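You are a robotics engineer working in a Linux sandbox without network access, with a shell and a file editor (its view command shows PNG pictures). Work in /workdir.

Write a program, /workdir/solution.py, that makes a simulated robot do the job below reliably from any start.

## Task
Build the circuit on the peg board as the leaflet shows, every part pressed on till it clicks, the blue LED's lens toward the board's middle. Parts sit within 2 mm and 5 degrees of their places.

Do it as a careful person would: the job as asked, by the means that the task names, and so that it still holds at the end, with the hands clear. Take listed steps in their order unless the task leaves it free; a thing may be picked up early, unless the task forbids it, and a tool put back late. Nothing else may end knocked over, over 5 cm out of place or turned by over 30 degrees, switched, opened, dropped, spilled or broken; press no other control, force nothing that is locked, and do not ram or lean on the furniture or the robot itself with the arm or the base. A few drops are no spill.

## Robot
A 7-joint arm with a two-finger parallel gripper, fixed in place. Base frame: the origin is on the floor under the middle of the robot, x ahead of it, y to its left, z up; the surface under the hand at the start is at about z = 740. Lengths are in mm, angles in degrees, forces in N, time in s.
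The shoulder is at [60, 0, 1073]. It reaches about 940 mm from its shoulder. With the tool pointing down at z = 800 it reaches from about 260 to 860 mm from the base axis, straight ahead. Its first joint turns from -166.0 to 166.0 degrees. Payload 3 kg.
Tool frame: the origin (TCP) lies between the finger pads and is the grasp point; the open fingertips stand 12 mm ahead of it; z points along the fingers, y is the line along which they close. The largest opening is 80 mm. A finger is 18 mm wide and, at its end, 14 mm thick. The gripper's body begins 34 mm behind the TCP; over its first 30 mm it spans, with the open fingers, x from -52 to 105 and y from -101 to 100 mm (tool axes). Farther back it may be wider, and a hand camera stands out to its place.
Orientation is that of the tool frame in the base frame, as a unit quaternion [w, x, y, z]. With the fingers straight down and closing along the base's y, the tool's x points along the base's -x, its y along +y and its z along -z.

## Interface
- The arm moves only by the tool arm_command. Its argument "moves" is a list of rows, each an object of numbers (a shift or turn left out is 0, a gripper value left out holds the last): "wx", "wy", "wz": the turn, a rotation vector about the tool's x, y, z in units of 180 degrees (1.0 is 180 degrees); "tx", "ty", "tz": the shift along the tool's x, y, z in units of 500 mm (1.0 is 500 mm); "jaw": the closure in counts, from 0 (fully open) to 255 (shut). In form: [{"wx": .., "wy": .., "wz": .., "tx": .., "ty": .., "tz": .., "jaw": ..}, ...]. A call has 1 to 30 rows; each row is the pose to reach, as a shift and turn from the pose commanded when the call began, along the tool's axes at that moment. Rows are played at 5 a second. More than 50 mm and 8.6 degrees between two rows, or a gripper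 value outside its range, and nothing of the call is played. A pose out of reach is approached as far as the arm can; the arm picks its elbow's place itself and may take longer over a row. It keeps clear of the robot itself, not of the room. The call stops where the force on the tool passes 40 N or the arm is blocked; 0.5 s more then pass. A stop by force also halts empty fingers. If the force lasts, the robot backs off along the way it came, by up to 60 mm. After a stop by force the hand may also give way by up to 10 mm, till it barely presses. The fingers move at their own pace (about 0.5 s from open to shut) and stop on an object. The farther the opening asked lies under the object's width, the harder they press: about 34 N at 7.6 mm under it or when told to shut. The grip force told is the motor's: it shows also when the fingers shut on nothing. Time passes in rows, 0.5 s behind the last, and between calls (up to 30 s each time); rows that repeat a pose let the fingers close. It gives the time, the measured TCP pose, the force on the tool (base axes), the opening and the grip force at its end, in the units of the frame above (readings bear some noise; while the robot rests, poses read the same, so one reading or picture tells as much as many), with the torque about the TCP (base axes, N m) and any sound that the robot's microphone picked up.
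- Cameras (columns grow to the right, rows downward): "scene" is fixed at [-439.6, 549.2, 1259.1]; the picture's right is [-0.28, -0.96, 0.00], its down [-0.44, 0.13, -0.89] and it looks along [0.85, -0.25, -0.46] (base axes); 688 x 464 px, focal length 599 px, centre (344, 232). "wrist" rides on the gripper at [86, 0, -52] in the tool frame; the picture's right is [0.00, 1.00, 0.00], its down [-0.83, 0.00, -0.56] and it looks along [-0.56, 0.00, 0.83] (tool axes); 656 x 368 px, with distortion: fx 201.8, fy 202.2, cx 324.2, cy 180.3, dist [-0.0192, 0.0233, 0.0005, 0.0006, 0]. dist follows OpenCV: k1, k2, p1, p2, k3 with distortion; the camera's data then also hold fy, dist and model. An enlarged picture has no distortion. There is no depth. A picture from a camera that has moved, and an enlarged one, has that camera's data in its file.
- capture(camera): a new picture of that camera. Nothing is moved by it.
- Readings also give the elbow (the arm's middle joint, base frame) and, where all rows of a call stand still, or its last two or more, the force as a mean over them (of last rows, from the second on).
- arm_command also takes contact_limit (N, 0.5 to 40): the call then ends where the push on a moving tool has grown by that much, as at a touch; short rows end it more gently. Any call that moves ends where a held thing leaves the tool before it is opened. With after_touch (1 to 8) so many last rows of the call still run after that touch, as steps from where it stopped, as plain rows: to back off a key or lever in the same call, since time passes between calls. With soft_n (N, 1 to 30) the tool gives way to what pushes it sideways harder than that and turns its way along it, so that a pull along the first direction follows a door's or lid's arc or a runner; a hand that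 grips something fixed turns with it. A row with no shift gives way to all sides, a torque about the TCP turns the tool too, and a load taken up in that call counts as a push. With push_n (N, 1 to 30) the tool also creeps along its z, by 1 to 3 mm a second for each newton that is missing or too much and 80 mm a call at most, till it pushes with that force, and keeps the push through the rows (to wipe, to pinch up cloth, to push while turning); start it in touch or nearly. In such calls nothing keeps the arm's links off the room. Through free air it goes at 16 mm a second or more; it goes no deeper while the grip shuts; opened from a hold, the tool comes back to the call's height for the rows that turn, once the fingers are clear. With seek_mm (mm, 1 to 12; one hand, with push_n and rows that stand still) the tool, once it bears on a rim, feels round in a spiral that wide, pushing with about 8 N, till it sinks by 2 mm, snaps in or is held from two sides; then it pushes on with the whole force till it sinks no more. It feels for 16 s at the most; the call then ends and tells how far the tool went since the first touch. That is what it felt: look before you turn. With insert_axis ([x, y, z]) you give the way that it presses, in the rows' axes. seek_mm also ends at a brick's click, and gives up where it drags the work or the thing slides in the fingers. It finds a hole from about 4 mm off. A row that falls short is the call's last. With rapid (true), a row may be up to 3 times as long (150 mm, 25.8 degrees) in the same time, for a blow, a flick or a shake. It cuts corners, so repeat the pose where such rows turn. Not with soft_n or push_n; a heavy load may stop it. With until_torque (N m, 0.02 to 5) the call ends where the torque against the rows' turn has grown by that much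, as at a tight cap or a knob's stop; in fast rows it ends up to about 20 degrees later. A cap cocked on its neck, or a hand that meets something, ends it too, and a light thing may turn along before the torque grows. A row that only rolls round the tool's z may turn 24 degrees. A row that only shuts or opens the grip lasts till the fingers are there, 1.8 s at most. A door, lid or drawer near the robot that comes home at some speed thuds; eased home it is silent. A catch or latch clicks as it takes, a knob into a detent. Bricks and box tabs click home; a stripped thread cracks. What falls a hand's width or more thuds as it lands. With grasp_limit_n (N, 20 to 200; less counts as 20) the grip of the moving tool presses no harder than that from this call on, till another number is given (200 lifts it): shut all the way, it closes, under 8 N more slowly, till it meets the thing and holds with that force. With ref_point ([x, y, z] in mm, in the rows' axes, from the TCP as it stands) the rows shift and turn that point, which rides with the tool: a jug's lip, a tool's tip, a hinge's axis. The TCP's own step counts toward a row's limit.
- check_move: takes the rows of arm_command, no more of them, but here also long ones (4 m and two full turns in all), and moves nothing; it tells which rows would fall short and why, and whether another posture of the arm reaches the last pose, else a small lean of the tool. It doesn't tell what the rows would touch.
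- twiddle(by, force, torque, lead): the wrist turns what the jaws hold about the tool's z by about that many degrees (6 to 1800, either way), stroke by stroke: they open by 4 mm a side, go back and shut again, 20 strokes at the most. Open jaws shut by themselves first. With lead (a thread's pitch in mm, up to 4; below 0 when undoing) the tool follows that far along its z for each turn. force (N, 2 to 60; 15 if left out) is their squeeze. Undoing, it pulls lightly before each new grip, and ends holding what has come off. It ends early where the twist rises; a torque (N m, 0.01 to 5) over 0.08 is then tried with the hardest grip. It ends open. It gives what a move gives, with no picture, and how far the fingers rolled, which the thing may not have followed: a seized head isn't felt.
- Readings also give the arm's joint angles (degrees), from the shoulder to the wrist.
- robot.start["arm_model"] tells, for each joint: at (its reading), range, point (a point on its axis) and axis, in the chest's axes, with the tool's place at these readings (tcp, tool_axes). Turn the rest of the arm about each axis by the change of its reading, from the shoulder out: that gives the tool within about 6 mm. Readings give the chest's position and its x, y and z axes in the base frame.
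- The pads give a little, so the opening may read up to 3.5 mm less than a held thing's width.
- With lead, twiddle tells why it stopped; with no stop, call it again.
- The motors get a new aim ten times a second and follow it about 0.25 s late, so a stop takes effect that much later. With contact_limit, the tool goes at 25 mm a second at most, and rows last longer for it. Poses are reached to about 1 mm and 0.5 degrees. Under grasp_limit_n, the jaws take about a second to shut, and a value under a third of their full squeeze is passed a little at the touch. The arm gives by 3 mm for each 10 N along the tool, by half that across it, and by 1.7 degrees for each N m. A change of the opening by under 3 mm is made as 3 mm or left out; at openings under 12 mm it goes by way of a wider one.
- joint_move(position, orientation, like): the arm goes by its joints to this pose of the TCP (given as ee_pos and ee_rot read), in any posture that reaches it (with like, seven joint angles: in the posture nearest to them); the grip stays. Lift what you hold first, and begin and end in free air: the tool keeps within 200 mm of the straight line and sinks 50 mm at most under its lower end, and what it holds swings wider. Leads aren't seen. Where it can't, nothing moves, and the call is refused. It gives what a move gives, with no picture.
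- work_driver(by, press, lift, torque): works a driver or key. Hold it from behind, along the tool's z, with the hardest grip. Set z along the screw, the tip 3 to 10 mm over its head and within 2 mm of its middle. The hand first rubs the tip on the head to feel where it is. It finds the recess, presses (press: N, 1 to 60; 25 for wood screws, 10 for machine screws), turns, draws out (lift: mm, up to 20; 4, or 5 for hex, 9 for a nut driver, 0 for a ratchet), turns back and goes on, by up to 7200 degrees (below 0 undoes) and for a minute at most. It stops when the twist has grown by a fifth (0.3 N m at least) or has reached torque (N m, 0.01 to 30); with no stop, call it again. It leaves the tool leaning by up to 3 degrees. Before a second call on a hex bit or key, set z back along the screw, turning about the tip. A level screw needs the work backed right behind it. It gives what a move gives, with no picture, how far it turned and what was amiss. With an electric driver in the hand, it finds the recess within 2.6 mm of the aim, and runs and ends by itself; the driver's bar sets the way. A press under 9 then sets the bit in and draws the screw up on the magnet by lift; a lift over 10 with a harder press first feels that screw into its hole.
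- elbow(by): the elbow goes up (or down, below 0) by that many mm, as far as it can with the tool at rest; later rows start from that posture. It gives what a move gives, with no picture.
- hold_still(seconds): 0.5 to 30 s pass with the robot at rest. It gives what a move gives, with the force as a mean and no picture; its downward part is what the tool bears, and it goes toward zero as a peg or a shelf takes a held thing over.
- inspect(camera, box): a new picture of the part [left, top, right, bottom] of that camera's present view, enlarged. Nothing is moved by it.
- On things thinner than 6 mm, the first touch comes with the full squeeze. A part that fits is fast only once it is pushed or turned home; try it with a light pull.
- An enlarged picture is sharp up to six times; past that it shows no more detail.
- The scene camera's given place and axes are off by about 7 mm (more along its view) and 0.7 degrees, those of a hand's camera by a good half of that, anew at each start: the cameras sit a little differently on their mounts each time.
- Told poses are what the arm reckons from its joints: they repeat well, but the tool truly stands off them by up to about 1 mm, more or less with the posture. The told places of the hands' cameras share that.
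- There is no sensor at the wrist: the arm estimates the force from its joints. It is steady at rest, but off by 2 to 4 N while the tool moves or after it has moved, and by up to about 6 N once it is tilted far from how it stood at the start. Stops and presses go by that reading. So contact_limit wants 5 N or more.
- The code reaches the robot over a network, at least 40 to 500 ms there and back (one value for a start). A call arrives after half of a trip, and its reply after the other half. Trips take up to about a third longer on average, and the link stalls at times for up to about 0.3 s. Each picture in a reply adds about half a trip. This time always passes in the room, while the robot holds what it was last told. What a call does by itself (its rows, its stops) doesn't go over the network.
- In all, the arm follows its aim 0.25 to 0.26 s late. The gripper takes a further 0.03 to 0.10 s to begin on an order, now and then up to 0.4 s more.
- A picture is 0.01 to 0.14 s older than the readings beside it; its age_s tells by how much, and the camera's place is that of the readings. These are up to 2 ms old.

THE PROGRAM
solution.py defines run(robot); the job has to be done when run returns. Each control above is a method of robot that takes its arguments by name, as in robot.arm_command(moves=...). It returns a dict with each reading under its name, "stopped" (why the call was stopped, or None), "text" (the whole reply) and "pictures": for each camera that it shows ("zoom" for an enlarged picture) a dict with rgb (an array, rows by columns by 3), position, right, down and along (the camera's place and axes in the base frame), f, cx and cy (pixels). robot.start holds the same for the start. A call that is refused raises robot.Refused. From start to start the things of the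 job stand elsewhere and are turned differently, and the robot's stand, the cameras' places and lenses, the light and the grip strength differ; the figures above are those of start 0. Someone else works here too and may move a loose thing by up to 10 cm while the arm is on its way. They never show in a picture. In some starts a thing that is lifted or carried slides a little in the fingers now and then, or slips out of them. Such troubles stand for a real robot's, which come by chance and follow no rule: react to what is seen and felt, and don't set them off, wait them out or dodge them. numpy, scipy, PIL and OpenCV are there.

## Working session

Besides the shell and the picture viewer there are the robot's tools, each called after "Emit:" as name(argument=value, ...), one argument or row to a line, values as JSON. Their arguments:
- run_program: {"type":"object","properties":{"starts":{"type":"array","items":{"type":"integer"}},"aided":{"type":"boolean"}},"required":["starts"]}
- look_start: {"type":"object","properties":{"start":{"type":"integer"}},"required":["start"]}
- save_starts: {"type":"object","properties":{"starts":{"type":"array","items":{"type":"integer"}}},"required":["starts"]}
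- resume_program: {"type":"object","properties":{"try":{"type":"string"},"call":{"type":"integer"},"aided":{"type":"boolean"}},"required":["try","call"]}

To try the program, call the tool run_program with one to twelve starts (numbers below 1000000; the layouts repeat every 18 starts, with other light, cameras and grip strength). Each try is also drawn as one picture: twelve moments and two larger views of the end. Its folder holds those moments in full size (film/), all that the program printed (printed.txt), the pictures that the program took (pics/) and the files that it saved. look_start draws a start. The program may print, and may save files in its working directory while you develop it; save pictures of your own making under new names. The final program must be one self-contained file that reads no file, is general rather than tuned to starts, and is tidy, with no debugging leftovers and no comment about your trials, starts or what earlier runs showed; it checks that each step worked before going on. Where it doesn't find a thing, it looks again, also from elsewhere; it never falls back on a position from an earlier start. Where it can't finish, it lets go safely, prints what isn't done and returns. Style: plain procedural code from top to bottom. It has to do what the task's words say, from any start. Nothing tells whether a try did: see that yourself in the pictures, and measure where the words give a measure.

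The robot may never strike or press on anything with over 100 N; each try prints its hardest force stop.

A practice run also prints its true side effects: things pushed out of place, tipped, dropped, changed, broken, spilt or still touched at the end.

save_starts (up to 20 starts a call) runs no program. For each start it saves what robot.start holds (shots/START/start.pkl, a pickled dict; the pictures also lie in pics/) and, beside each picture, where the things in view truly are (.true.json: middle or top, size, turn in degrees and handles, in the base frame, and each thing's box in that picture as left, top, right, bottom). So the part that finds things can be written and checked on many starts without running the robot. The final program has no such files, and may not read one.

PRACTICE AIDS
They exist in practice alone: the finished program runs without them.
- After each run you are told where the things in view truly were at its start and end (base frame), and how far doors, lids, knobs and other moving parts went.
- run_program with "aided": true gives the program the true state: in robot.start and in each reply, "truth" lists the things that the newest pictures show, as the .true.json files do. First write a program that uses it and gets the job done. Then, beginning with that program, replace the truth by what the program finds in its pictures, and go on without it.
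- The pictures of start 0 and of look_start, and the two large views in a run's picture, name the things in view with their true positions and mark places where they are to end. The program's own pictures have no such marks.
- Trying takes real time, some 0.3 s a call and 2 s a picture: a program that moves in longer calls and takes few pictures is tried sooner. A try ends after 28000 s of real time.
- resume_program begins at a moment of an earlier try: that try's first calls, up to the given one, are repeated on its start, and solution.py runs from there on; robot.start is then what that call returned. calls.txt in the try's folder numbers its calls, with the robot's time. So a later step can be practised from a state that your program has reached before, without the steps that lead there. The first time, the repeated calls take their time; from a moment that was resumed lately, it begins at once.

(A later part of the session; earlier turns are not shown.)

```bash
cd /workdir && cat src/f_table.py src/g_travel.py src/h_parts.py
```

```text
# ---------------------------------------------------------------- the table

MAT = 6.0
LEAFLET = SimpleNamespace(edges=marks(rectangle(210, 148.5, 0, 148.5), 0, LIGHT, gap=8),
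                          solids=[solid(prism(rectangle(210, 148.5, 0, 148.5), -0.3, -4))])
SPAN = (720, 400)


def hue_of(rgb):
    """Colour without brightness."""
    shares = rgb[..., :3] + 4
    return 3 * shares / shares.sum(-1, keepdims=True)


def usual(colours):
    """The colour that most of these pixels have."""
    some = colours[::1 + len(colours) // 400]
    near = norm(some[:, None] - some, axis=2) < 0.08
    return np.median(some[near[np.argmax(near.sum(1))]], 0)


def on_plan(job, mask, scale):
    """The points of the table for which a mask over its plan is set."""
    return apply(job.plan, np.c_[np.argwhere(mask)[:, ::-1] / scale - SPAN, np.zeros(mask.sum())])


def plan_mask(job, solids, scale, grow=0):
    mask = np.zeros((int(2 * SPAN[1] * scale), int(2 * SPAN[0] * scale)), np.uint8)
    for s in solids:
        corners = (apply(inv(job.plan), s.corners)[:, :2] + SPAN) * scale
        cv2.fillConvexPoly(mask, cv2.convexHull(np.round(corners).astype(np.int32)), 1)
    return cv2.dilate(mask, np.ones((2 * round(grow * scale) + 1,) * 2, np.uint8)) > 0


def find_leaflet(job, views):
    """The leaflet and its stand as a solid: behind the board, a long foot where all views show paper."""
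    frame, half, scale = job.plan @ pose((0, 250, 0)), (450, 250), 0.4
    paper = np.min([np.where(valid, cv2.dilate(np.log(image[..., 0] + 10), np.ones((5, 5))), 9)
                    for image, valid in (top_view(view, frame, half, scale) for view in views)], 0)
    paper[paper == 9] = np.median(paper[paper < 9])
    peaks = []
    for angle in range(-44, 45, 2):
        def strip(*shape):
            return cv2.filter2D(paper, -1, stencil(rectangle(*shape), angle, scale))
        inside = np.min([strip(25, 8, x, 10) for x in (-183, -65, 65, 183)], 0)
        outside = np.max([strip(205, 3, 0, -12), strip(6, 10, -228, 0), strip(6, 10, 228, 0)], 0)
        peaks.append(peak(inside - outside, frame, half, scale, angle))
    foot = max(peaks, key=lambda p: p[0])[1] @ pose((0, -7, 5.5)) @ turn("x", 60)
    fits = [fit(views, LEAFLET, foot @ pose((x, 0, 0)), (14, 10, 6, 4, 3), (0.1, 3, 0.1, 100, 3, 3)) for x in (0, 18, -18, 36, -36)]
    sheet = max(fits, key=lambda f: f[1])[0]
    corners = apply(sheet, prism(rectangle(212, 150, 0, 148), 0))
    return solid(corners, np.c_[corners[:, :2] - np.outer(corners[:, 2] - job.table, sheet[:2, 2]) / 2, np.full(4, job.table)])


def find_grounds(job, views, scale=0.5):
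    """The table top and the mats on it, each as a solid with its colour."""
    image, valid = 0, False
    for view in views[::-1]:
        view.clear[covered(view, [job.leaflet], 3)] = 0
        layer, seen = top_view(view, job.plan @ lift(MAT), SPAN, scale)
        image, valid = np.where(seen[..., None], layer, image), valid | seen
    hue = hue_of(cv2.GaussianBlur(image, (0, 0), 1))
    board = placed(job.board, BOARD.solids)
    job.white = usual(hue[valid & plan_mask(job, board, scale)])
    valid &= ~plan_mask(job, board, scale, 6)
    grounds, rest, top = [], valid & plan_mask(job, board, scale, 70), job.table
    for _ in range(3):
        colour = usual(hue[rest])
        alike = valid & (norm(hue - colour, axis=2) < max(0.04, 0.45 * norm(colour - job.white)))
        count, labels, sizes, _ = cv2.connectedComponentsWithStats(
            cv2.morphologyEx(alike.astype(np.uint8), cv2.MORPH_OPEN, np.ones((3, 3))), connectivity=4)
        areas = sizes[1:, 4] / scale ** 2
        if count < 2 or areas.max() < 15000:
            break
        keep = 1 + np.flatnonzero(areas > 5000 if not grounds else areas == areas.max())
        points = on_plan(job, np.isin(labels, keep), scale)[:, :2].astype(np.float32)
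        outline = cv2.boxPoints(cv2.minAreaRect(points)) if grounds else cv2.convexHull(points)[:, 0]
        grounds.append(SimpleNamespace(solid=solid(prism(outline, top, top - 20)), colour=colour, top=top))
        if len(grounds) == 1:
            valid &= plan_mask(job, [grounds[0].solid], scale, 10)
            rest = valid & plan_mask(job, board, scale, 280) & ~alike
        else:
            rest &= ~plan_mask(job, [grounds[-1].solid], scale, 4)
        top = job.table + MAT
    return grounds


def find_walls(job):
    """A wall along each edge of the table that faces neither the robot nor the scene camera."""
    corners = cv2.boxPoints(cv2.minAreaRect(np.float32(job.grounds[0].solid.corners[:, :2])))
    watchers = np.array([job.shoulder, job.robot.start["pictures"]["scene"]["position"]])[:, :2]
    walls = []
    for a, b in zip(corners, np.roll(corners, -1, 0)):
        out = 200 * unit(a + b - 2 * corners.mean(0))
        if ((watchers - a) @ out < 0).all():
            walls.append(solid(prism(np.array([a, b, b + out, a + out]), job.table, job.table + 600)))
    return walls


def look_over_table(job):
    """Wide views from over the board and from either side of it."""
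    views = []
    for aside, distance in ((0, 470), (-250, 400), (250, 400)):
        target = apply(job.plan, np.r_[(aside, -90) + min(job.doubt, 3) * job.dice.uniform(-20, 20, 2), 0])
        target[:2] += max(0, 430 - radius(job, target)) * job.plan[:2, 1]
        move(job, camera_at(job, target, distance, 0, 8), 80)
        unwind(job)
        views.append(look(job, [target], 1))
    return views


def square(side):
    return np.ones((2 * int(side / 2) + 1,) * 2, np.uint8)


def mark_things(job, view):
    """Fills the view's fourth channel with how unlike the table and its mats each pixel is."""
    smooth = cv2.GaussianBlur(view.image, (0, 0), 0.8)
    hue, shade = hue_of(smooth), smooth[..., :3].mean(2)
    scale = view.f / (view.pose[2, 3] - job.table)
    table, *mats = [np.uint8(covered(view, [ground.solid])) for ground in job.grounds]
    view.known = (table > 0) & (view.clear > 0)
    view.known &= ~covered(view, [job.leaflet] + placed(job.board, BOARD.solids), round(scale))
    places = [cv2.erode(sum(mats, 0 * table), square(16 * scale)) == 0] + [cv2.dilate(m, square(10 * scale)) > 0 for m in mats]
    unlike = np.full(view.clear.shape, np.inf)
    for ground, there in zip(job.grounds, places):
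        vivid = norm(ground.colour - job.white)
        off = norm(hue - ground.colour, axis=2) / max(0.14, vivid)
        bare = there & view.known & (off < 0.3)
        if vivid < 0.14 and bare.sum() > 500:
            off = np.maximum(off, 1.7 - 3.3 * shade / np.median(shade[bare]))
        unlike = np.minimum(unlike, np.where(there, off, np.inf))
    keep_things(view, np.clip((unlike - 0.35) / 0.5, 0, 1), scale)


def keep_things(view, thing, scale):
    """Stores a map of things as the view's fourth channel, without specks and holes."""
    sealed = cv2.morphologyEx(np.uint8((thing > 0.4) & view.known), cv2.MORPH_CLOSE, square(2 * scale))
    _, labels, sizes, _ = cv2.connectedComponentsWithStats(1 - sealed, connectivity=4)
    inner = cv2.erode(np.uint8((labels == 0) | (sizes[labels, 4] < 500 * scale ** 2)), square(3))
    view.image[..., 3] = 255 * cv2.morphologyEx(np.maximum(thing, inner), cv2.MORPH_OPEN, square(3))


# ---------------------------------------------------------------- getting about

OVER = 82.0  # the tool's height over the table on its way


def reachable(job, T):
    key = (*np.round(T[:3, 3] / 8), *np.round(30 * T[:3, 1:3]).ravel())
    if key not in job.reached:
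        job.reached[key] = (posture(job, T) or 0) > job.table + 70
    return job.reached[key]


def scenery(job):
    return [ground.solid for ground in job.grounds] + placed(job.board, BOARD.solids + [PEGS]) + job.tall


def travel(job, T, opening=None, again=True):
    """Goes up, across at a height over the table, and down to T, keeping off the leaflet and the walls."""
    start = aim_of(job)
    ends = [lift(max(0, job.table + OVER - P[2, 3])) @ P for P in (start, T)]
    room = min(8, *(clearance(placed(P, BODY), job.tall) - 0.1 for P in ends))
    for back in (0, 40, 80, 120, 180):
        inward = [pose(-back * np.append(unit((P[:3, 3] - job.shoulder)[:2]), 0)) @ P for P in ends]
        stops = [start, ends[0], *inward, ends[1]]
        path = [P for A, B in zip(stops, stops[1:]) if not np.allclose(A, B) for P in line(job, A, B)]
        if all(clearance(placed(P, BODY), job.tall) > room and reachable(job, P) for P in path[:-1]):
            break
    arrived = play(job, path + [ends[1]] * 2, opening)
    if arrived and abs(job.reading["joint angles"][2]) > 30:
        j = job.reading["joint angles"]  #dbg
        job.reading = job.robot.elbow(by=300)
        note("elbow", np.round(j), np.round(job.reading["joint angles"]))  #dbg
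    arrived = arrived and (np.allclose(ends[1], T) or move(job, T))
    if not arrived: note("travel", str(job.reading["stopped"])[:60], tool_pose(job)[:3, 3], "for", T[:3, 3], "from", start[:3, 3], back, job.miss, np.round(job.reading["joint angles"]))  #dbg
    if arrived or job.reading["stopped"] or not again:
        return arrived
    return travel(job, T, opening, False)


def look_from_two_sides(job, target, half):
    """Two close views of a patch of the table, from left and right as far as the arm can get there."""
    patch = apply(pose(target) @ turn("z", azimuth(job, target)), prism(rectangle(*half), 0))
    distance, views = max(110 + 0.6 * max(half), 2.3 * half[0]), []
    sides = (1, -1) if azimuth(job, aim_of(job)[:3, 3]) > azimuth(job, target) else (-1, 1)
    for side in sides:
        for aside, slant in product((0.4, 0.2, 0, -0.2), (12, 25, 38, 50)):
            tool = camera_at(job, target, distance / np.cos(np.radians(slant)) ** 0.7, 0, slant, side * aside * distance)
            if clearance(placed(tool, BODY), job.tall, 16) > 15 and reachable(job, tool):
                travel(job, tool, 80)
                views.append(look(job, patch))
                mark_things(job, views[-1])
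                break
    return views


# ---------------------------------------------------------------- the parts
# A part's frame lies on its top face midway between its end studs, x along the row of studs.

PLATE, FOOT = 4.2, 7.35  # the plate's underside, and the sockets' rims, below the top face


def hold(axis, centre, width, cost):
    """A way to pinch a part: along which of its axes, where, and how wide it is there."""
    return SimpleNamespace(axis=np.eye(3)["xyz".index(axis)], centre=np.array(centre, float), width=width, cost=cost)


def kind_of(name, studs, outline, printed, mounted=(), holds=()):
    """A kind of part: its solids, the edges that show it by its contour, its print or both, and its holds."""
    solids = [solid(prism(outline, -0.4, 0.5 - PLATE)), *mounted]
    solids += [solid(prism(circle(4.4, x, sides=10), 0.5 - PLATE, -FOOT)) for x in studs]
    solids += [solid(prism(circle(1.85, x, sides=6), -0.4, 2.8)) for x in studs]
    contour, printed = np.concatenate([s.edges for s in solids]), np.concatenate(printed)
    (hx, hy), y, z = np.ptp(outline, axis=0) / 2, outline[:, 1].mean(), -PLATE / 2
    offsets = [x for x in (0, 6, -6, 13, -13, 24, -24, 45, -45, 64, -64) if abs(x) < hx - 7]
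    holds = list(holds) + [hold("y", (x, y, z), 2 * hy, abs(x) / 6 + y / 2) for x in offsets]
    holds += [hold("z", (x, 0, -2.3), 10.2, 8) for x in (studs[0], studs[-1])]
    if hx < 39:
        holds.append(hold("x", (0, y, z), 2 * hx, 3 if hx < 36 else 12))
    return SimpleNamespace(name=name, solids=solids, corners=np.vstack([s.corners for s in solids]), size=(hx, hy),
                           middle=y, studs=studs, holds=holds, edges=np.concatenate([contour, printed]),
                           contour=SimpleNamespace(solids=solids, edges=contour),
                           print=SimpleNamespace(solids=solids, edges=printed))


def link(name, count):
    studs = 28 * (np.arange(count) - (count - 1) / 2)
    printed = [marks(circle(4.55, x), 0.3, GREEN) for x in studs]
    printed += [marks([(x + d, -3.5), (x + d, 3.5)], 0, GREEN, 1.0, 1.2) for x in studs[:-1] for d in (11, 14, 17)]
    return kind_of(name, studs, octagon(studs[-1] + 7.1, 6.5, 3.7), printed)


def module(name, label, ink, mounted=(), holds=()):
    """A grey plate with a label; the tint label tells that from the plate, and ink its lines from it."""
    printed = [marks([(x, -7.5), (x, 7.5)], 0, ink, 0.6, 1.2) for x in (-21.41, 21.41)]
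    if label is not None:
        printed += [marks(circle(4.44, x), 0.57, -label) for x in (-28, 28)]
        printed += [marks(octagon(37.55, 9.75, 5.4), 0, label)]
    return kind_of(name, (-28, 28), octagon(38.9, 11.1, 6.2), printed, mounted, holds)


def column(*rings, x=0.0):
    return solid(*(prism(circle(r, x, sides=12), z) for r, z in rings))


TWO, THREE, SIX = link("two-stud link", 2), link("three-stud link", 3), link("six-stud link", 6)
RESISTOR = module("resistor", -LIGHT, LIGHT)
SWITCH = module("switch", -RED, LIGHT, [solid(prism(rectangle(8.4, 4.4), 0, 2.5)), solid(prism(rectangle(6.8, 3), 2.5, 9))])
FUSE = module("fuse", -BLUE, -RED, [solid(prism(rectangle(5, 3), 0, 4))])
LED = module("LED", -BLUE, LIGHT, [column((2.6, 0), (2.6, 5), x=16)])
CAPACITOR = module("capacitor", None, -LIGHT, [column((2.6, 0), (2.6, 6))])
LAMP = module("lamp", -BLUE, -RED, [column((6.5, 0), (6.5, 4.5)), column((5, 4.5), (5, 13)),
                                    column((3.8, 13), (5.7, 18), (5.4, 22), (2.5, 25))],
              [hold("x", (0, 0, z), 11.4, 3) for z in (9, 12)])
MOTOR = module("motor", -LIGHT, LIGHT, [column((9.9, 0), (9.9, 24.5))],
               [hold("x", (0, 0, z), 19.8, 3) for z in (12, 17)])
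OVERTURNED = module("overturned module", None, -LIGHT)  # of whichever kind
BATTERY = kind_of("battery", (-28, 28), rectangle(38.6, 31.2, 0, 20.7),
                  [marks(circle(4.44, x), 0.57, LIGHT) for x in (-28, 28)]
                  + [marks(rectangle(3.4, 4.6, x, y), 0, RED) for x, y in ((-34.5, 21.2), (34.5, 40.2))],
                  [solid(prism(rectangle(29.4, 19.6, 0, 31), 0, 7), prism(rectangle(29.4, 13, 0, 31.5), 14.3)),
                   *(solid(prism(rectangle(1.3, 19.7, x, 31), 0, 13.3)) for x in (-28.1, 28.1))],
                  [hold("x", (0, 29, 5), 58.8, 0)])

# The leaflet, level by level. A part's x runs from its first peg to its second: so the battery's
# cells lie toward column 0, and the LED's lens toward the board's middle.
CIRCUIT = (((BATTERY, "T2", "R2"), (TWO, "P2", "Q2"), (TWO, "U2", "V2"), (SIX, "P4", "P9"), (SIX, "V4", "V9"),
            (THREE, "R5", "T5"), (THREE, "R7", "T7"), (THREE, "R9", "T9")),
           ((TWO, "Q2", "R2"), (TWO, "T2", "U2"), (SWITCH, "P2", "P4"), (FUSE, "V2", "V4"), (RESISTOR, "P5", "R5"),
            (RESISTOR, "P7", "R7"), (RESISTOR, "T9", "V9"), (LED, "V5", "T5"), (LAMP, "T7", "V7"), (MOTOR, "P9", "R9")),
           ((CAPACITOR, "R5", "R7"), (CAPACITOR, "T7", "T9")))


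def places_of_circuit():
    """Each part's place, as its pose on the board when it is snapped on."""
    return [SimpleNamespace(kind=kind, level=level, name=f"{kind.name} {a}-{b}",
                            pose=pose((peg(a) + peg(b)) / 2) @ lift(12.35 + 7.0 * level) @ turn("z", heading(peg(b) - peg(a))))
            for level, row in enumerate(CIRCUIT) for kind, a, b in row]


def solids_of(parts, frame=np.eye(4)):
    return [s for part in parts for s in placed(frame @ part.pose, part.kind.solids)]
```

```bash
cd /workdir && cat src/i_find.py src/j_plan.py
```

```text
# ---------------------------------------------------------------- finding the loose parts

ON_EDGE = (38.9, 3.5)
STANCES = ([(kind, kind.size, roll, 0) for kind in (TWO, THREE, SIX) for roll in (0, 45, -45, 100, -100, 180)]
           + [(kind, kind.size, 0, 0) for kind in (RESISTOR, CAPACITOR, FUSE)] + [(OVERTURNED, OVERTURNED.size, 180, 0)]
           + [(kind, ON_EDGE, roll, flip) for kind, roll in ((LAMP, 100), (MOTOR, 100), (OVERTURNED, 75)) for flip in (0, 180)]
           + [(BATTERY, BATTERY.size, 0, flip) for flip in (0, 90, 180, 270)])


def unexplained(views, solids, frame, half, scale):
    """Level slices through what the solids leave unexplained: 1 where all views show a thing, -1 where one shows none."""
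    layers = []
    for view in views:
        free = view.known & ~covered(view, solids, 1 + round(2 * view.f / (view.pose[2, 3] - frame[2, 3])))
        layer = SimpleNamespace(**{**vars(view), "image": view.image[..., 3] / 127.5 - 1, "clear": np.float32(free)})
        slices = [top_view(layer, frame @ lift(z), half, scale) for z in (5, 11, 17, 22)]
        layers.append([np.where(valid, image, np.nan) for image, valid in slices])
    return np.nan_to_num(np.fmin.reduce(layers), nan=-0.1)


def blobs_of(mask, least):
    """The mask's patches of at least so many pixels, the largest first."""
    _, labels, sizes, _ = cv2.connectedComponentsWithStats(cv2.morphologyEx(np.uint8(mask), cv2.MORPH_OPEN, np.ones((2, 2))))
    return [labels == 1 + k for k in np.argsort(-sizes[1:, 4]) if sizes[1 + k, 4] >= least]


def guesses(slices, blob, frame, half, scale):
    """Kinds and rough poses that might account for a blob."""
    bars = {}
    for size in {stance[1] for stance in STANCES}:
        shown, height = (slices[1:].max(0), 12) if size == ON_EDGE else (slices[:2].max(0), 8)
        peaks = [peak(np.where(blob, cv2.filter2D(shown, -1, stencil(rectangle(*size), angle, scale)), -1),
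                      frame @ lift(height), half, scale, angle) for angle in range(0, 180, 5)]
        filled, T = max(peaks, key=lambda p: p[0])
        if filled > (-0.3 if size == ON_EDGE else 0.3):
            bars[size] = T
    return [(kind, bars[size] @ turn("z", flip) @ turn("x", roll) @ pose((0, -kind.middle, 2)))
            for kind, size, roll, flip in STANCES if size in bars]


def colour_at(job, views, T, xs, ys, z=0.0):
    """The middling colour at a grid of points of a part where it glares least; black if a view shows no thing there."""
    x, y = np.meshgrid(xs, ys)
    grid = np.stack([x, y, np.full(x.shape, z)], -1)
    colours = [np.median(sample(view.image, pixels(view, grid, T)), (0, 1)) for view in views]
    return min((colour[:3] * (colour[3] > 100) for colour in colours), key=sum) / job.white


def named_module(job, views, T):
    """Which module lies face up at T, by its label and what stands on it; and its pose."""
    label = colour_at(job, views, T, np.r_[-33:34:2.0], (-8, -7, -6, 6, 7, 8))
    rim = colour_at(job, views, T, np.r_[-30:31:2.0], (-10.3, 10.3)).mean()
    red, green, blue = hue_of(label)
    if red - blue < 0.2:
        top = min(colour_at(job, views, T, np.r_[-2:3.0] + x, np.r_[-2:3.0] + y, 24.5).mean() for x, y in circle(6, sides=6))
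        return (CAPACITOR if label.mean() > 0.86 * rim else SWITCH if label.mean() > 0.5 * rim
                else MOTOR if top > 0.52 * rim else RESISTOR), T
    if green - blue > 1.7 * (red - green):
        return LAMP, T
    lenses = [hue_of(colour_at(job, views, T, np.r_[-1:2.0] + x, (-1, 0, 1), 3))[2] for x in (16, -16)]
    return (LED, T @ turn("z", 180 * np.argmax(lenses))) if max(lenses) > 1.1 else (FUSE, T)


def best_of(job, views, candidates):
    """The candidate whose edges the views bear out best, or None if they bear out none."""
    best, most = None, 0
    for kind, T in candidates:
        T = fit(views, kind, T, (2, 1, 0.6))[0]
        found = [sightings(view, kind, T, 0.6) for view in views]
        agreed, sought = sum(len(f[0]) for f in found), sum(f[3] for f in found)
        if agreed > 0.62 * sought and 2 * agreed - sought > most and apply(T, kind.corners)[:, 2].min() > job.table - 2.5:
            best, most = SimpleNamespace(kind=kind, pose=T), 2 * agreed - sought
    return best


def whole_part(job, views, rough):
    """The best of these guesses, or of the links that it may be a stretch of, if the views show all of it."""
    candidates = []
    for kind, T in rough:
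        T = fit(views, kind.contour, T, (7, 4, 2), (0.1, 0.1, 0.3, 0.2, 0.5, 0.1))[0]
        face_up = kind.size == RESISTOR.size and tilt_of(T) < 50
        candidates.append(named_module(job, views, fit(views, kind, T, (2, 1))[0]) if face_up else (kind, T))
    part = best_of(job, views, candidates)
    if part and part.kind in (TWO, THREE):
        part = best_of(job, views, [(kind, part.pose @ pose((x, 0, 0))) for kind in (TWO, THREE, SIX)
                                    for x in kind.studs - part.kind.studs[0] if x <= kind.studs[-1] - part.kind.studs[-1]])
    if part and all(sample(view.clear, pixels(view, part.kind.corners, part.pose)[None], cv2.BORDER_CONSTANT).min() > 0.99
                    for view in views):
        return part
    return None


def identify(job, views, frame, half, scale=0.5):
    """Adds the parts that the views show on a level patch and that are not yet known."""
    dismissed = False
    while len(views) > 1:
        slices = unexplained(views, solids_of(job.loose), frame, half, scale)
        blobs = blobs_of(np.where(dismissed, 0, slices[:3].max(0)) > 0, 150 * scale ** 2)
        if not blobs:
            break
        blob = cv2.dilate(np.uint8(blobs[0]), square(3)) > 0
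        part = whole_part(job, views, guesses(slices, blob, frame, half, scale))
        if part and all(norm(part.pose[:3, 3] - other.pose[:3, 3]) > 5 for other in job.loose):
            job.loose.append(part)
        else:
            dismissed = dismissed | blob


def scan(job, target, half):
    identify(job, look_from_two_sides(job, target, half), pose((*target[:2], job.table)), np.full(2, norm(half)))


def still_shown(views, part):
    """Whether the views that should show a known part do."""
    points = np.vstack([s.corners.mean(0) for s in part.kind.solids])
    for view in views:
        at = pixels(view, points, part.pose)[None]
        if sample(np.float32(view.known), at, cv2.BORDER_CONSTANT).min() > 0.99 and sample(view.image, at)[..., 3].mean() < 100:
            return False
    return True


def lacking(job, kind):
    """How many parts of a kind are neither on the board nor known to lie about."""
    return sum(place.kind is kind for place in job.todo) - sum(part.kind is kind for part in job.loose)


def survey(job, views):
    """Scans what the wide views show beyond the known parts, till none is lacking; the rest is kept as clutter."""
    scale, tried = 0.5, []
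    for view in views:
        mark_things(job, view)
    job.loose = [part for part in job.loose if still_shown(views, part) and lacking(job, part.kind) >= 0]
    table = cv2.erode(np.uint8(plan_mask(job, [job.grounds[0].solid], scale)), square(16 * scale)) > 0
    table &= ~plan_mask(job, [job.leaflet], scale, 6)
    job.clutter = []
    while any(lacking(job, place.kind) > 0 for place in job.todo):
        shown = unexplained(views, solids_of(job.loose), job.plan, SPAN, scale)[:3].max(0) > 0
        shown &= table & ~plan_mask(job, solids_of(job.loose), scale, 8)
        shown = cv2.morphologyEx(np.uint8(shown), cv2.MORPH_CLOSE, square(10 * scale))
        patches = [on_plan(job, blob, scale) for blob in blobs_of(shown, 120 * scale ** 2)]
        patches = [p for p in patches if radius(job, p.mean(0)) < 950]
        tries = [sum(norm(p.mean(0) - spot) < 25 for spot in tried) for p in patches]
        if min(tries, default=2) > 1:
            job.clutter = [solid(prism(p[:, :2], job.table, job.table + 20)) for p in patches]
            return
        here = tool_pose(job)[:3, 3]
        order = sorted(zip(tries, patches), key=lambda pair: (pair[0], norm(pair[1].mean(0) - here)))
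        frame = turn("z", azimuth(job, order[0][1].mean(0)))
        group = apply(inv(frame), order[0][1])
        tried.append(order[0][1].mean(0))
        for count, patch in order[1:]:
            larger = np.vstack([group, apply(inv(frame), patch)])
            if count == 0 and (np.ptp(larger, axis=0)[:2] < (125, 200)).all():
                group = larger
                tried.append(patch.mean(0))
        target = apply(frame, (group.min(0) + group.max(0)) / 2) + (0, 0, 10)
        scan(job, target, np.maximum(np.ptp(group, axis=0)[:2] / 2 + 18, 55 + 25 * order[0][0]))


def look_over_board(job):
    """Two views of the board from fixed perches, each with the board's pose in it; none if the board is lost."""
    for _ in range(2):
        views = []
        for perch in job.perches:
            travel(job, job.board @ perch, 80)
            views.append(look(job, apply(job.board, prism(rectangle(160, 118), 0, 25))))
            views[-1].board = sight_board(job, views[-1:])
        unwind(job)
        if all(view.board is not None for view in views):
            return views
        if not follow_board(job):
            break
    return []


def mark_changes(view, before):
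    """Fills the view's fourth channel with how unlike an earlier view of the board each pixel is."""
    corners = prism(rectangle(160, 118), 10)
    warp = cv2.getPerspectiveTransform(*(np.float32(pixels(v, corners, v.board)) for v in (before, view)))
    old = cv2.warpPerspective(np.dstack([before.image[..., :3], before.clear]), warp, view.clear.shape[::-1])
    view.known = (old[..., 3] > 0.99) & (view.clear > 0) & covered(view, placed(view.board, BOARD.solids), 8)
    new, old = (np.log(cv2.GaussianBlur(image[..., :3], (0, 0), 0.7) + 20) for image in (view.image, old))
    off = np.maximum(cv2.erode(old, square(3)) - new, new - cv2.dilate(old, square(3))).max(2)
    keep_things(view, np.clip((off - 0.06) / 0.2, 0, 1), view.f / (view.pose[2, 3] - view.board[2, 3]))


# ---------------------------------------------------------------- planning grips

HOVER = 28.0  # how far short of a grip the tool stops to look


def obstacles(job, but=None):
    others = [part for part in job.loose if part is not but]
    return scenery(job) + (job.clutter if job.doubt < 3 else []) + solids_of(others) + solids_of(job.done, job.board)


def has_room(job, T, opening, solids, least=0.8):
    """Whether the hand can come to T along its fingers, and leave it upward, among the solids."""
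    return (all(clearance(fingers(P, opening) + placed(P, BODY), solids, least) >= least
                for P in (T, lift(9) @ T, T @ lift(-HOVER)))
            and clearance(placed(T, BODY), solids, 3) >= 3 and reachable(job, T) and reachable(job, lift(50) @ T))


def opening_for(job, part, hold, T, solids):
    """The widest handy opening with which the hand has room to take the part at T, or None."""
    own = solids_of([part])
    for spare in (9, 4.5):
        opening = min(80, hold.width + spare)
        if has_room(job, T, opening, solids) and clearance(fingers(T, opening) + placed(T, BODY), own, 1) > 0.7:
            closed = fingers(T, hold.width + 2.5)
            return opening if clearance(closed, own, 1) > -0.2 else None
    return None


def squared(held, hold):
    """A part's pose in the tool's frame once the pads have centred and squared it."""
    across, centre = held[:3, :3] @ hold.axis, apply(held, hold.centre)
    spin = np.degrees(np.cross(across, (0, np.sign(across[1]), 0)))
    return step(np.r_[centre * (1, 0, 1), spin]) @ pose(-centre) @ held


def twisting(job, *poses):
    return np.abs(np.diff([lean_and_twist(job, T)[1] for T in poses])).sum()


def distrust(job, T):
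    """An extra cost for tool poses like those that have failed."""
    return 4 * sum(norm(T[:3, 3] - F[:3, 3]) < 5 and norm(unstep(inv(F) @ T)[3:]) < 12 for F in job.failed)


def plan_direct(job, place):
    """A grip across a loose part that takes it straight to the place, or None."""
    options = []
    for part in [part for part in job.loose if part.kind is place.kind and tilt_of(part.pose) < 20]:
        roll = np.degrees(np.arcsin(part.pose[2, 1]))
        flips = (0,) if part.kind in (BATTERY, LED) else (0, 180)
        holds = [hold for hold in part.kind.holds if hold.cost < 1.5]
        for hold, side, flip, depth in product(holds, (90, -90), flips, (8.9, 9.6)):
            level = part.pose @ pose(hold.centre) @ turn("x", -roll * (abs(roll) < 5) * hold.axis[1])
            T = level @ turn("z", heading(hold.axis) + side) @ DOWN @ lift(-depth)
            seat = place.pose @ turn("z", flip)
            there = job.board @ seat @ inv(squared(inv(T) @ part.pose, hold))
            cost = 2 * hold.cost + 2 * (depth - 8.9) + twisting(job, aim_of(job), T, there) / 150 + distrust(job, T)
            cost += 0.1 * max(0, (inv(part.pose) @ T)[1, 0] * part.kind.middle)
            if distrust(job, T) < 8:
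                options.append(SimpleNamespace(part=part, kind=part.kind, hold=hold, tool=T, seat=seat, there=there, cost=cost))
    for grip in sorted(options, key=lambda grip: grip.cost):
        solids = obstacles(job, grip.part)
        grip.opening = opening_for(job, grip.part, grip.hold, grip.tool, solids)
        if grip.opening and has_room(job, grip.there, grip.hold.width + 5, solids):
            return grip
    return None


def uprighted(kind, held, T, opening):
    """The best way to stand a held part on level ground: its cost, and the tool's pose over the origin."""
    part = T @ held
    tilt, axis = tilt_of(part), unit(np.cross(part[:3, 2], (0, 0, 1)))
    angles = np.linspace(0, tilt, 2 + int(tilt / 3))
    turns = Rotation.from_rotvec(np.outer(angles, axis), degrees=True).as_matrix() @ T[:3, :3]
    ups = turns[:, 2].T
    tips = np.vstack([s.corners for s in fingers(np.eye(4), opening)])
    foot = (apply(held, kind.corners) @ ups).min(0) - 0.5
    low = np.min([foot, (tips @ ups).min(0) - 1, (np.vstack([s.corners for s in BODY]) @ ups).min(0) - 3.5], 0)
    left, drop, top_heavy = tilt - angles, foot - low, kind in (LAMP, MOTOR)
    cost = np.where(left > 25, 15 + 0.1 * (tilt + angles if top_heavy else left), (0.3 if top_heavy else 0.05) * left)
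    cost += 0.7 * drop + 100 * (drop > (2 if top_heavy else 7)) + 2 * (1 + ups[2])
    best = np.argmin(cost)
    middle = turns[best] @ apply(held, (0, kind.middle, 0))
    return cost[best], pose((-middle[0], -middle[1], -low[best]), turns[best])


def plan_transfer(job, parts):
    """The best grip of any sort for taking one of these parts to a free spot, or None."""
    options = []
    for part in parts:
        for hold in part.kind.holds:
            across = part.pose[:3, :3] @ hold.axis
            rise = np.degrees(np.arcsin(across[2]))
            askews = [askew for askew in {0, round(rise / 2), round(rise)} if abs(askew) < 26 > abs(rise - askew)]
            for askew, side, lean, aside, depth in product(askews, (1, -1), (-34, -27, -20, -10, 0, 10, 20, 30, 38, 44, 50),
                                                           (0, 3, -3, 5.5, -5.5), (5, 8.9, 10, 11)):
                cost = (hold.cost + abs(askew) / 8 + abs(rise - askew) / 12 + abs(lean) / 15 + abs(aside) / 5
                        + 1.5 * max(0, depth - 8.5))
                shape = (heading(side * across) - 90, side * (rise - askew), lean, aside,
                         depth - hold.width / 2 * np.sin(np.radians(abs(askew))))
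                options.append((cost, part, hold, shape))
    best, solids = None, {id(part): obstacles(job, part) for part in parts}
    for cost, part, hold, (twist, roll, lean, aside, depth) in sorted(options, key=lambda option: option[0]):
        if best and cost > best.cost:
            break
        T = (pose(apply(part.pose, hold.centre)) @ turn("z", twist) @ turn("x", roll) @ DOWN @ turn("y", lean)
             @ pose((-aside, 0, -depth)))
        if apply(T, prism(rectangle(8.2, hold.width / 2 + 16), 12))[:, 2].min() < job.table + 0.8:
            continue
        cost += uprighted(part.kind, squared(inv(T) @ part.pose, hold), T, hold.width + 8)[0] + distrust(job, T)
        if cost < (best.cost if best else 100):
            opening = opening_for(job, part, hold, T, solids[id(part)])
            if opening:
                best = SimpleNamespace(part=part, kind=part.kind, hold=hold, tool=T, opening=opening, cost=cost)
    return best


def plan_landing(job, kind, held, opening, scale=0.25):
    """The tool's pose for setting the held part down on a near, free and level spot, or None."""
    here, solids = aim_of(job), obstacles(job)
    upright = uprighted(kind, held, here, opening)[1]
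    taken = plan_mask(job, solids[len(job.grounds):], scale) | plan_mask(job, job.tall, scale, 80)
    spots, rooms = [], []
    for k, ground in enumerate(job.grounds):
        if kind.size[1] < 7 or norm(ground.colour - job.white) > 0.14:
            free = plan_mask(job, [ground.solid], scale) & ~taken
            free &= ~plan_mask(job, [mat.solid for mat in job.grounds[k + 1:]], scale)
            room = cv2.distanceTransform(np.uint8(free), cv2.DIST_L2, 5) / scale
            wide = (room > 30) & (np.indices(room.shape) % 4 == 0).all(0)
            for spot, space in zip(on_plan(job, wide, scale), room[wide]):
                if 380 < radius(job, spot) < 720:
                    spots.append((norm(spot - here[:3, 3]) - 6 * min(space, 75), pose((*spot[:2], ground.top)), room))
    for least, (_, spot, room) in product((28, 16), sorted(spots, key=lambda s: s[0])[:150]):
        poses = [spot @ turn("z", angle) @ upright for angle in range(0, 360, 30)]
        for T in sorted(poses, key=lambda T: twisting(job, here, T)):
            at = (apply(inv(job.plan) @ T @ held, kind.corners)[:, :2] + SPAN) * scale
            if sample(room, at[None]).min() > least and not distrust(job, T) and has_room(job, T, opening, solids, 0.5):
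                return T
    return None


def room_over(job, board, place):
    """How far the hand stays from the leaflet and the walls as it presses a part on at this place."""
    return clearance(placed(board @ place.pose @ lift(7) @ DOWN, BODY[:1]), job.tall, 20)


def plan_shift(job):
    """The least shift of the board that leaves the hand room over all open places, or None."""
    others = [mat.solid for mat in job.grounds[1:]] + job.tall + solids_of(job.loose) + job.clutter
    for least, length in product((12, 5), (8, 16, 24, 32, 40)):
        for angle in sorted(range(-180, 180, 15), key=abs):
            shift = pose(apply(turn("z", angle), -length * job.plan[:3, 1]))
            board = placed(shift @ job.board, BOARD.solids)
            if (all(room_over(job, shift @ job.board, place) > least for place in job.todo) and clearance(board, others) > 1
                    and outside(job.grounds[0].solid, board[0].corners * (1, 1, 0) + (0, 0, job.table - 10)).max() < 15):
                return shift
    return None
```

```bash
cd /workdir && cat src/k_act.py src/y_job.py
```

```text
# ---------------------------------------------------------------- handling the parts

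LYING = (0.1, 0.1, 30, 30, 30, 0.1)  # the stiffness of a thing that can only slide on the table


def holding(job):
    return job.load.hold.width - 4.5 < job.reading["opening"] < job.load.hold.width + 3.5


def rise(job):
    """Draws the tool back along its fingers, and up to its height for travelling."""
    start = aim_of(job)
    if start[2, 3] < job.table + OVER - 1:
        back = start if job.load else start @ lift(-HOVER)
        top = lift(max(0, job.table + OVER - back[2, 3])) @ back
        play(job, line(job, start, back, 10) + line(job, back, top, 20) + [top])


def let_go(job):
    set_jaws(job, min(80, max(job.reading["opening"], job.load.hold.width) + 6))
    job.load = None
    rise(job)


def on_board(job, part):
    return (np.abs(apply(inv(job.board), part.pose[:3, 3])[:2]) < (160, 118)).all()


def sight_part(job, part):
    """A loose part's pose as seen from close by, or None if it no longer lies there."""
    view = look(job, apply(part.pose, 1.25 * part.kind.corners))
    mark_things(job, view)
    for model in (part.kind, part.kind.print):
        T, share = fit([view], model, part.pose, (4, 2, 1, 0.6), LYING, np.eye(4))
        note("hover", round(share, 2), unstep(inv(part.pose) @ T)[[0, 1, 5]], pic=(view, model, T) if share < 0.7 else None)  #dbg
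        if share > 0.5 and norm(T[:3, 3] - part.pose[:3, 3]) < 4:
            return T
    return part.pose if on_board(job, part) else None


def reach_in(job, T):
    """Brings the open fingers to T, minding what they touch. True if they got there."""
    if settle(job, T @ lift(-14)) and move(job, T, stride=7, contact_limit=10):
        settle(job, T)
    if norm(tool_pose(job)[:3, 3] - T[:3, 3]) > 1.5: note("descent failed", str(job.reading["stopped"])[:30], unstep(inv(T) @ tool_pose(job)), job.miss, np.round(job.reading["joint angles"]))  #dbg
    return norm(tool_pose(job)[:3, 3] - T[:3, 3]) < 2.2


def pick(job, grip):
    """Takes the part as planned if it still lies there, and lifts it."""
    part = grip.part
    job.loose = [other for other in job.loose if other is not part]
    job.failed.append(grip.tool)
    T = sight_part(job, part) if travel(job, grip.tool @ lift(-HOVER), grip.opening) else None
    if T is None or not reach_in(job, T @ inv(part.pose) @ grip.tool):
        return False
    job.load, grip.held = grip, squared(inv(tool_pose(job)) @ T, grip.hold)
    set_jaws(job, 0, grasp_limit_n=60)
    note("gripped", job.reading["opening"], job.reading["gripper_force"], grip.held[:3, 3])  #dbg
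    if holding(job):
        rise(job)
    if holding(job) and tool_pose(job)[2, 3] > job.table + OVER - 20:
        job.failed.pop()
        return True
    note("lift failed", job.reading["stopped"], job.reading["opening"])  #dbg
    let_go(job)
    return False


def set_down(job):
    """Sets the held part down on a free spot, as upright as it can be, and looks how it lies. False if it got lost."""
    kind, held = job.load.kind, job.load.held
    for _ in range(3):
        T = plan_landing(job, kind, held, min(80, job.load.hold.width + 6))
        T = job.load.tool if T is None else T
        note("landing", (T @ held)[:3, 3], "tilt", round(tilt_of(T @ held)), "lean", round(180 - tilt_of(T)))  #dbg
        if travel(job, lift(14) @ T) or not holding(job):
            break
        job.failed.append(T)
    arrived = holding(job)
    if arrived:
        move(job, T, stride=3, contact_limit=8)
    note("set down", arrived, str(job.reading["stopped"])[:50], job.reading["opening"], unstep(inv(T) @ tool_pose(job))[:3], np.round(job.reading["joint angles"]))  #dbg
    let_go(job)
    if arrived:
        scan(job, np.r_[apply(T @ held, (0, kind.middle, 0))[:2], job.table + 10], np.full(2, max(kind.size) + 25))
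    return arrived


def sight_load(job):
    """Measures how the part sits in the fingers. False if it has slid too far to be pressed on."""
    kind, held = job.load.kind, job.load.held
    view = look(job, apply(tool_pose(job) @ held, np.clip(1.3 * kind.corners, -55, 55)), past_load=False)

    def tried(x, z, pitch, stiffness):
        start = view.tool @ pose((x, 0, z)) @ pose(held[:3, 3]) @ turn("y", pitch) @ pose(-held[:3, 3]) @ held
        return fit([view], kind.print, start, (3, 2, 1, 0.6), (0.1, 2, 1.5 * stiffness, 0.3, 5 * stiffness, 3), view.tool)

    T, share = tried(0, -0.5, 0, 1)
    if share < 0.8:
        slid = max((tried(*start, 0.3) for start in product((0, 3, -3, 6, -6), (-2, 2), (0, 6, -6))), key=lambda f: f[1])
        note("  slid?", round(share, 2), round(slid[1], 2))  #dbg
        T, share = slid if slid[1] > share + 0.1 else (T, share)
    now = inv(view.tool) @ T
    note("  in hand", round(share, 2), (now - held)[:3, 3], unstep(now @ inv(held))[3:], pic=(view, kind.print, T) if share < 0.8 else None)  #dbg
    if share < 0.55:
        return False
    _, _, _, roll, pitch, _ = unstep(now @ inv(held))
    centre = apply(now, job.load.hold.centre)
    job.load.held = pose(centre) @ turn("x", -roll) @ pose(-centre) @ now  # pressing squares it again
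    return abs(pitch) < 4 and abs(roll) < 8


def press(job, T, force=31.0):
    """Presses straight down with the force from T, where the part would be home, and lets up. True if it snapped."""
    job.heard = ""
    if not settle(job, lift(3.5) @ T):
        return False
    T, outward = lift(-3.5) @ aim_of(job), unit((T[:3, 3] - job.shoulder)[:2])

    def sunk(depths):
        """The arm leans outward as it presses, which aiming inward makes up for."""
        return [pose(np.r_[-0.22 * max(depth, 0) * outward, -depth]) @ T for depth in depths]

    depth, goal = -3.5, force / 3
    for _ in range(4):
        steps = [*np.arange(depth + 1, 1.5, 1.0), *np.arange(max(depth + 1.5, 2), goal, 1.5)]
        through = play(job, sunk(steps + [goal] * 3), pressing=True)
        missing = force - job.reading["ft_force"][2]
        note("press", round(goal, 1), job.heard, str(job.reading["stopped"])[:30], job.reading["ft_force"], (tool_pose(job) - T)[2, 3].round(1))  #dbg
        if "snap" in job.heard or missing < 3 or job.load and not holding(job):
            break
        depth, goal = (goal, min(19, goal + missing / 2)) if through else (0, goal)
    play(job, sunk([min(goal, 3), 0, 0] if through else [0, 0]), pressing=True)
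    return "snap" in job.heard


def press_ends(job, kind, seat):
    """Presses a seated part on with a fingertip on each of its ends."""
    ways = [seat @ lift(12.5) @ turn("z", side) @ DOWN for side in (90, -90)]
    T = min(ways, key=lambda T: twisting(job, aim_of(job), T))
    snapped = travel(job, lift(12) @ T, min(70, 2 * kind.studs[-1] - 14)) and press(job, T)
    rise(job)
    return snapped


def bring_over(job):
    """Brings the held part close over its place, following the board if that is moved. Gives the place's pose, or None."""
    for _ in range(3):
        T = job.board @ job.load.seat @ inv(job.load.held)
        if not has_room(job, lift(1.5) @ T, job.load.hold.width + 5, obstacles(job), 0):
            note("no room there")  #dbg
            return None
        if not (travel(job, lift(job.table + OVER - T[2, 3]) @ T) and holding(job)):
            return None
        high = sight_board(job, [look(job, [T[:3, 3]], 1)])
        if high is not None:
            T = high @ job.load.seat @ inv(job.load.held)
            if not (move(job, lift(9) @ T, stride=20) and holding(job)):
                note("lowering failed", str(job.reading["stopped"])[:40], job.miss)  #dbg
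                return None
            low = sight_board(job, [look(job, [T[:3, 3]], 1)])
            if low is not None:
                return high @ step(unstep(inv(high) @ low) / 2) @ job.load.seat
        if not follow_board(job):
            return None
    return None


def press_on(job):
    """Carries the held part to its place and presses it on. False if it is still loose, in the hand or not."""
    kind = job.load.kind
    for offset in (0, 1.2, -1.2):
        seat = bring_over(job)
        if seat is None or not sight_load(job):
            break
        T = seat @ inv(job.load.held) @ pose((offset, 0, 0))
        if kind is BATTERY:  # it cannot be held over its studs
            press(job, T, 7)
            let_go(job)
            if press_ends(job, kind, seat):
                return True
            job.loose.append(SimpleNamespace(kind=kind, pose=lift(1) @ seat))
            return False
        if press(job, T):
            note("  truth", (inv(tool_pose(job)) @ seat - job.load.held)[:3, 3])  #dbg
            let_go(job)
            return True
    rise(job)
    return False


def shift_board(job):
    """Draws the board clear of the leaflet, by a link that is fast on it."""
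    shift = plan_shift(job)
    note("== shift board", shift if shift is None else shift[:3, 3])  #dbg
    links = [place for place in job.done if place.kind in (TWO, THREE, SIX) and shift is not None]
    for place, side in product(sorted(links, key=lambda place: norm(place.pose[:2, 3])), (0, 180)):
        grip = place.pose @ turn("z", side) @ DOWN @ lift(-7.5)
        solids = scenery(job) + solids_of([other for other in job.done if other is not place], job.board)
        if has_room(job, job.board @ grip, 20, solids) and travel(job, lift(HOVER) @ job.board @ grip, 20):
            board = sight_board(job, [look(job, [job.board[:3, 3]], 1)])
            if board is None or not reach_in(job, board @ grip):
                return False
            set_jaws(job, 0)
            move(job, shift @ aim_of(job), stride=3, contact_limit=20)
            note("shifted", job.reading["stopped"], job.reading["ft_force"], job.reading["opening"])  #dbg
            job.board = pose((tool_pose(job) - board @ grip)[:3, 3] * (1, 1, 0)) @ job.board
            set_jaws(job, 20)
            rise(job)
            job.reference = look_over_board(job)
            return True
    return False


# ---------------------------------------------------------------- the job


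def new_job(robot):
    start = robot.start
    model = {key: np.array(value) for key, value in start["arm_model"].items()}
    chest = np.array(start["chest position"])
    return SimpleNamespace(robot=robot, reading=start, aim=told_pose(start), shift=np.zeros(3), heard="",
                           correction=np.eye(4), arm_model=model, chest=chest, shoulder=chest + (60, 0, 0),
                           table=TABLE, reached={}, loose=[], clutter=[], load=None, todo=places_of_circuit(), done=[],
                           failed=[], doubt=0, dice=np.random.default_rng(0))


def prepare(job):
    """Finds the board, calibrates the hand camera on it, and takes stock of the table."""
    for _ in range(3):
        found = find_board(job)
        if not found:
            return False
        job.board, view = found
        if calibrate(job, view):
            break
    else:
        return False
    facing = azimuth(job, job.board[:3, 3])
    job.plan = pose((*job.board[:2, 3], job.table)) @ turn("z", facing - 90)
    twist = (heading(job.board[:3, 1]) - facing + 60) % 180 - 60
    job.perches = [inv(job.board) @ camera_at(job, job.board[:3, 3], 265, twist, 12, aside) for aside in (60, -60)]
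    take_stock(job)
    job.reference = look_over_board(job)
    return True


def take_stock(job):
    """Finds the leaflet, the mats and the loose parts on the table."""
    views = look_over_table(job)
    if sight_board(job, views[:1]) is None and follow_board(job):
        views = look_over_table(job)
    job.leaflet = find_leaflet(job, views)
    job.grounds = find_grounds(job, views)
    job.tall = [job.leaflet] + find_walls(job)
    survey(job, views)
    if any(lacking(job, place.kind) < 0 for place in job.todo):
        note("excess", {p.kind.name: lacking(job, p.kind) for p in job.todo if lacking(job, p.kind)})  #dbg
        survey(job, views)
    note("stock", len(job.loose), "of", len(job.todo), "clutter", len(job.clutter), "grounds", len(job.grounds), "lacking", {p.kind.name: lacking(job, p.kind) for p in job.todo if lacking(job, p.kind)})  #dbg


def search_board(job):
    """Finds the parts that have fallen on the board since the last one was mounted."""
    job.loose = [part for part in job.loose if not on_board(job, part)]
    views = look_over_board(job)
    for view, before in zip(views, job.reference):
        mark_changes(view, before)
    for height in (4, 16) if views and job.reference else ():
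        identify(job, views, job.board @ lift(height), (180, 140))
    note("searched board", [(p.kind.name, p.pose[:3, 3].round().tolist(), round(tilt_of(p.pose))) for p in job.loose if on_board(job, p)])  #dbg


def shown_on(job, views, place):
    """Whether the views show the part at its place on the board."""
    model = SimpleNamespace(edges=place.kind.print.edges,
                            solids=place.kind.solids + solids_of(job.done, inv(place.pose)))
    T = job.board @ place.pose
    found, share = fit(views, model, T, (2, 1, 0.6), (0.1, 0.1, 0.5, 3, 3, 0.1)) if views else (T, 0)
    error = unstep(inv(T) @ found)
    note("  check", round(share, 2), error[[0, 1, 2, 5]], place.name)  #dbg
    return share > 0.4 and norm(error[:2]) < 2 and abs(error[5]) < 3


def sits(job, views, place):
    """Whether the part sits at its place, by these views or else by closer ones."""
    middle = apply(job.board @ place.pose, (0, place.kind.middle, 0))
    return shown_on(job, views, place) or shown_on(job, look_from_two_sides(job, middle, (55, 55)), place)


def mount(job, place, grip):
    """Fetches a part and presses it on at its place."""
    if not (pick(job, grip) and press_on(job)):
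        note("not placed", job.load and job.reading["opening"], str(job.reading["stopped"])[:60], tool_pose(job)[:3, 3].round())  #dbg
        if job.load and holding(job):
            set_down(job)
        job.load = None
        return False
    views, place.pose = look_over_board(job), grip.seat
    if not sits(job, views, place):
        return False
    job.reference = views
    job.done.append(place)
    job.todo = [other for other in job.todo if other is not place]
    return True


def transfer(job, parts):
    """Lays one of these parts flat on a free spot. None if none of them can be gripped."""
    grip = plan_transfer(job, parts)
    if grip: note("== transfer", grip.kind.name, grip.part.pose[:3, 3].round(), "tilt", round(tilt_of(grip.part.pose)), grip.hold.axis, grip.hold.centre, grip.opening, "cost", round(grip.cost, 1), "lean", round(180 - tilt_of(grip.tool)))  #dbg
    return grip and pick(job, grip) and set_down(job)


def advance(job, places):
    """One step toward filling these places. False if it went wrong."""
    went = transfer(job, [part for part in job.loose if on_board(job, part)])
    if went is not None:
        return went
    for place in places:
        grip = plan_direct(job, place)
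        if grip:
            note("== direct", place.name, grip.part.pose[:3, 3].round(), grip.hold.centre[0], grip.opening)  #dbg
            return mount(job, place, grip)
    if min(room_over(job, job.board, place) for place in places) < 4 and shift_board(job):
        return True
    wanted = [part for part in job.loose if any(part.kind is place.kind for place in places)]
    in_the_way = [part for part in job.loose if part.kind is OVERTURNED or not any(part is other for other in wanted)
                  and (wanted or job.clutter) and clearance(solids_of([part]), solids_of(wanted) + job.clutter, 25) < 25]
    for parts in [[part] for part in wanted + in_the_way]:
        went = transfer(job, parts)
        if went is not None:
            return went
    note("== no plan", [place.name for place in places])  #dbg
    return False


def build(job):
    """Fills the places level by level; after a mishap it finds out again where everything is."""
    steps = 0
    while job.todo and steps < 14 and job.doubt < 8:
        steps, count = steps + 1, len(job.todo)
        if not advance(job, [place for place in job.todo if place.level == job.todo[0].level]):
            job.doubt += 1
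            rise(job)
        if len(job.todo) < count:
            steps, job.doubt = 0, 0
        elif any(lacking(job, place.kind) > 0 for place in job.todo) or job.doubt > 1:
            search_board(job)
            if any(lacking(job, place.kind) > 0 for place in job.todo) or job.doubt > 1:
                take_stock(job)


def run(robot):
    job = new_job(robot)
    try:
        if prepare(job):
            build(job)
            job.todo += [place for place in job.done if not sits(job, job.reference, place)]
    except robot.Refused as refusal:
        print(f"The robot refused a call: {refusal}")
        if job.load:
            set_down(job)
    move(job, lift(max(0, job.table + 250 - aim_of(job)[2, 3])) @ aim_of(job), 80)
    print("Not done: " + ", ".join(place.name for place in job.todo) if job.todo else "The circuit is built.")
```

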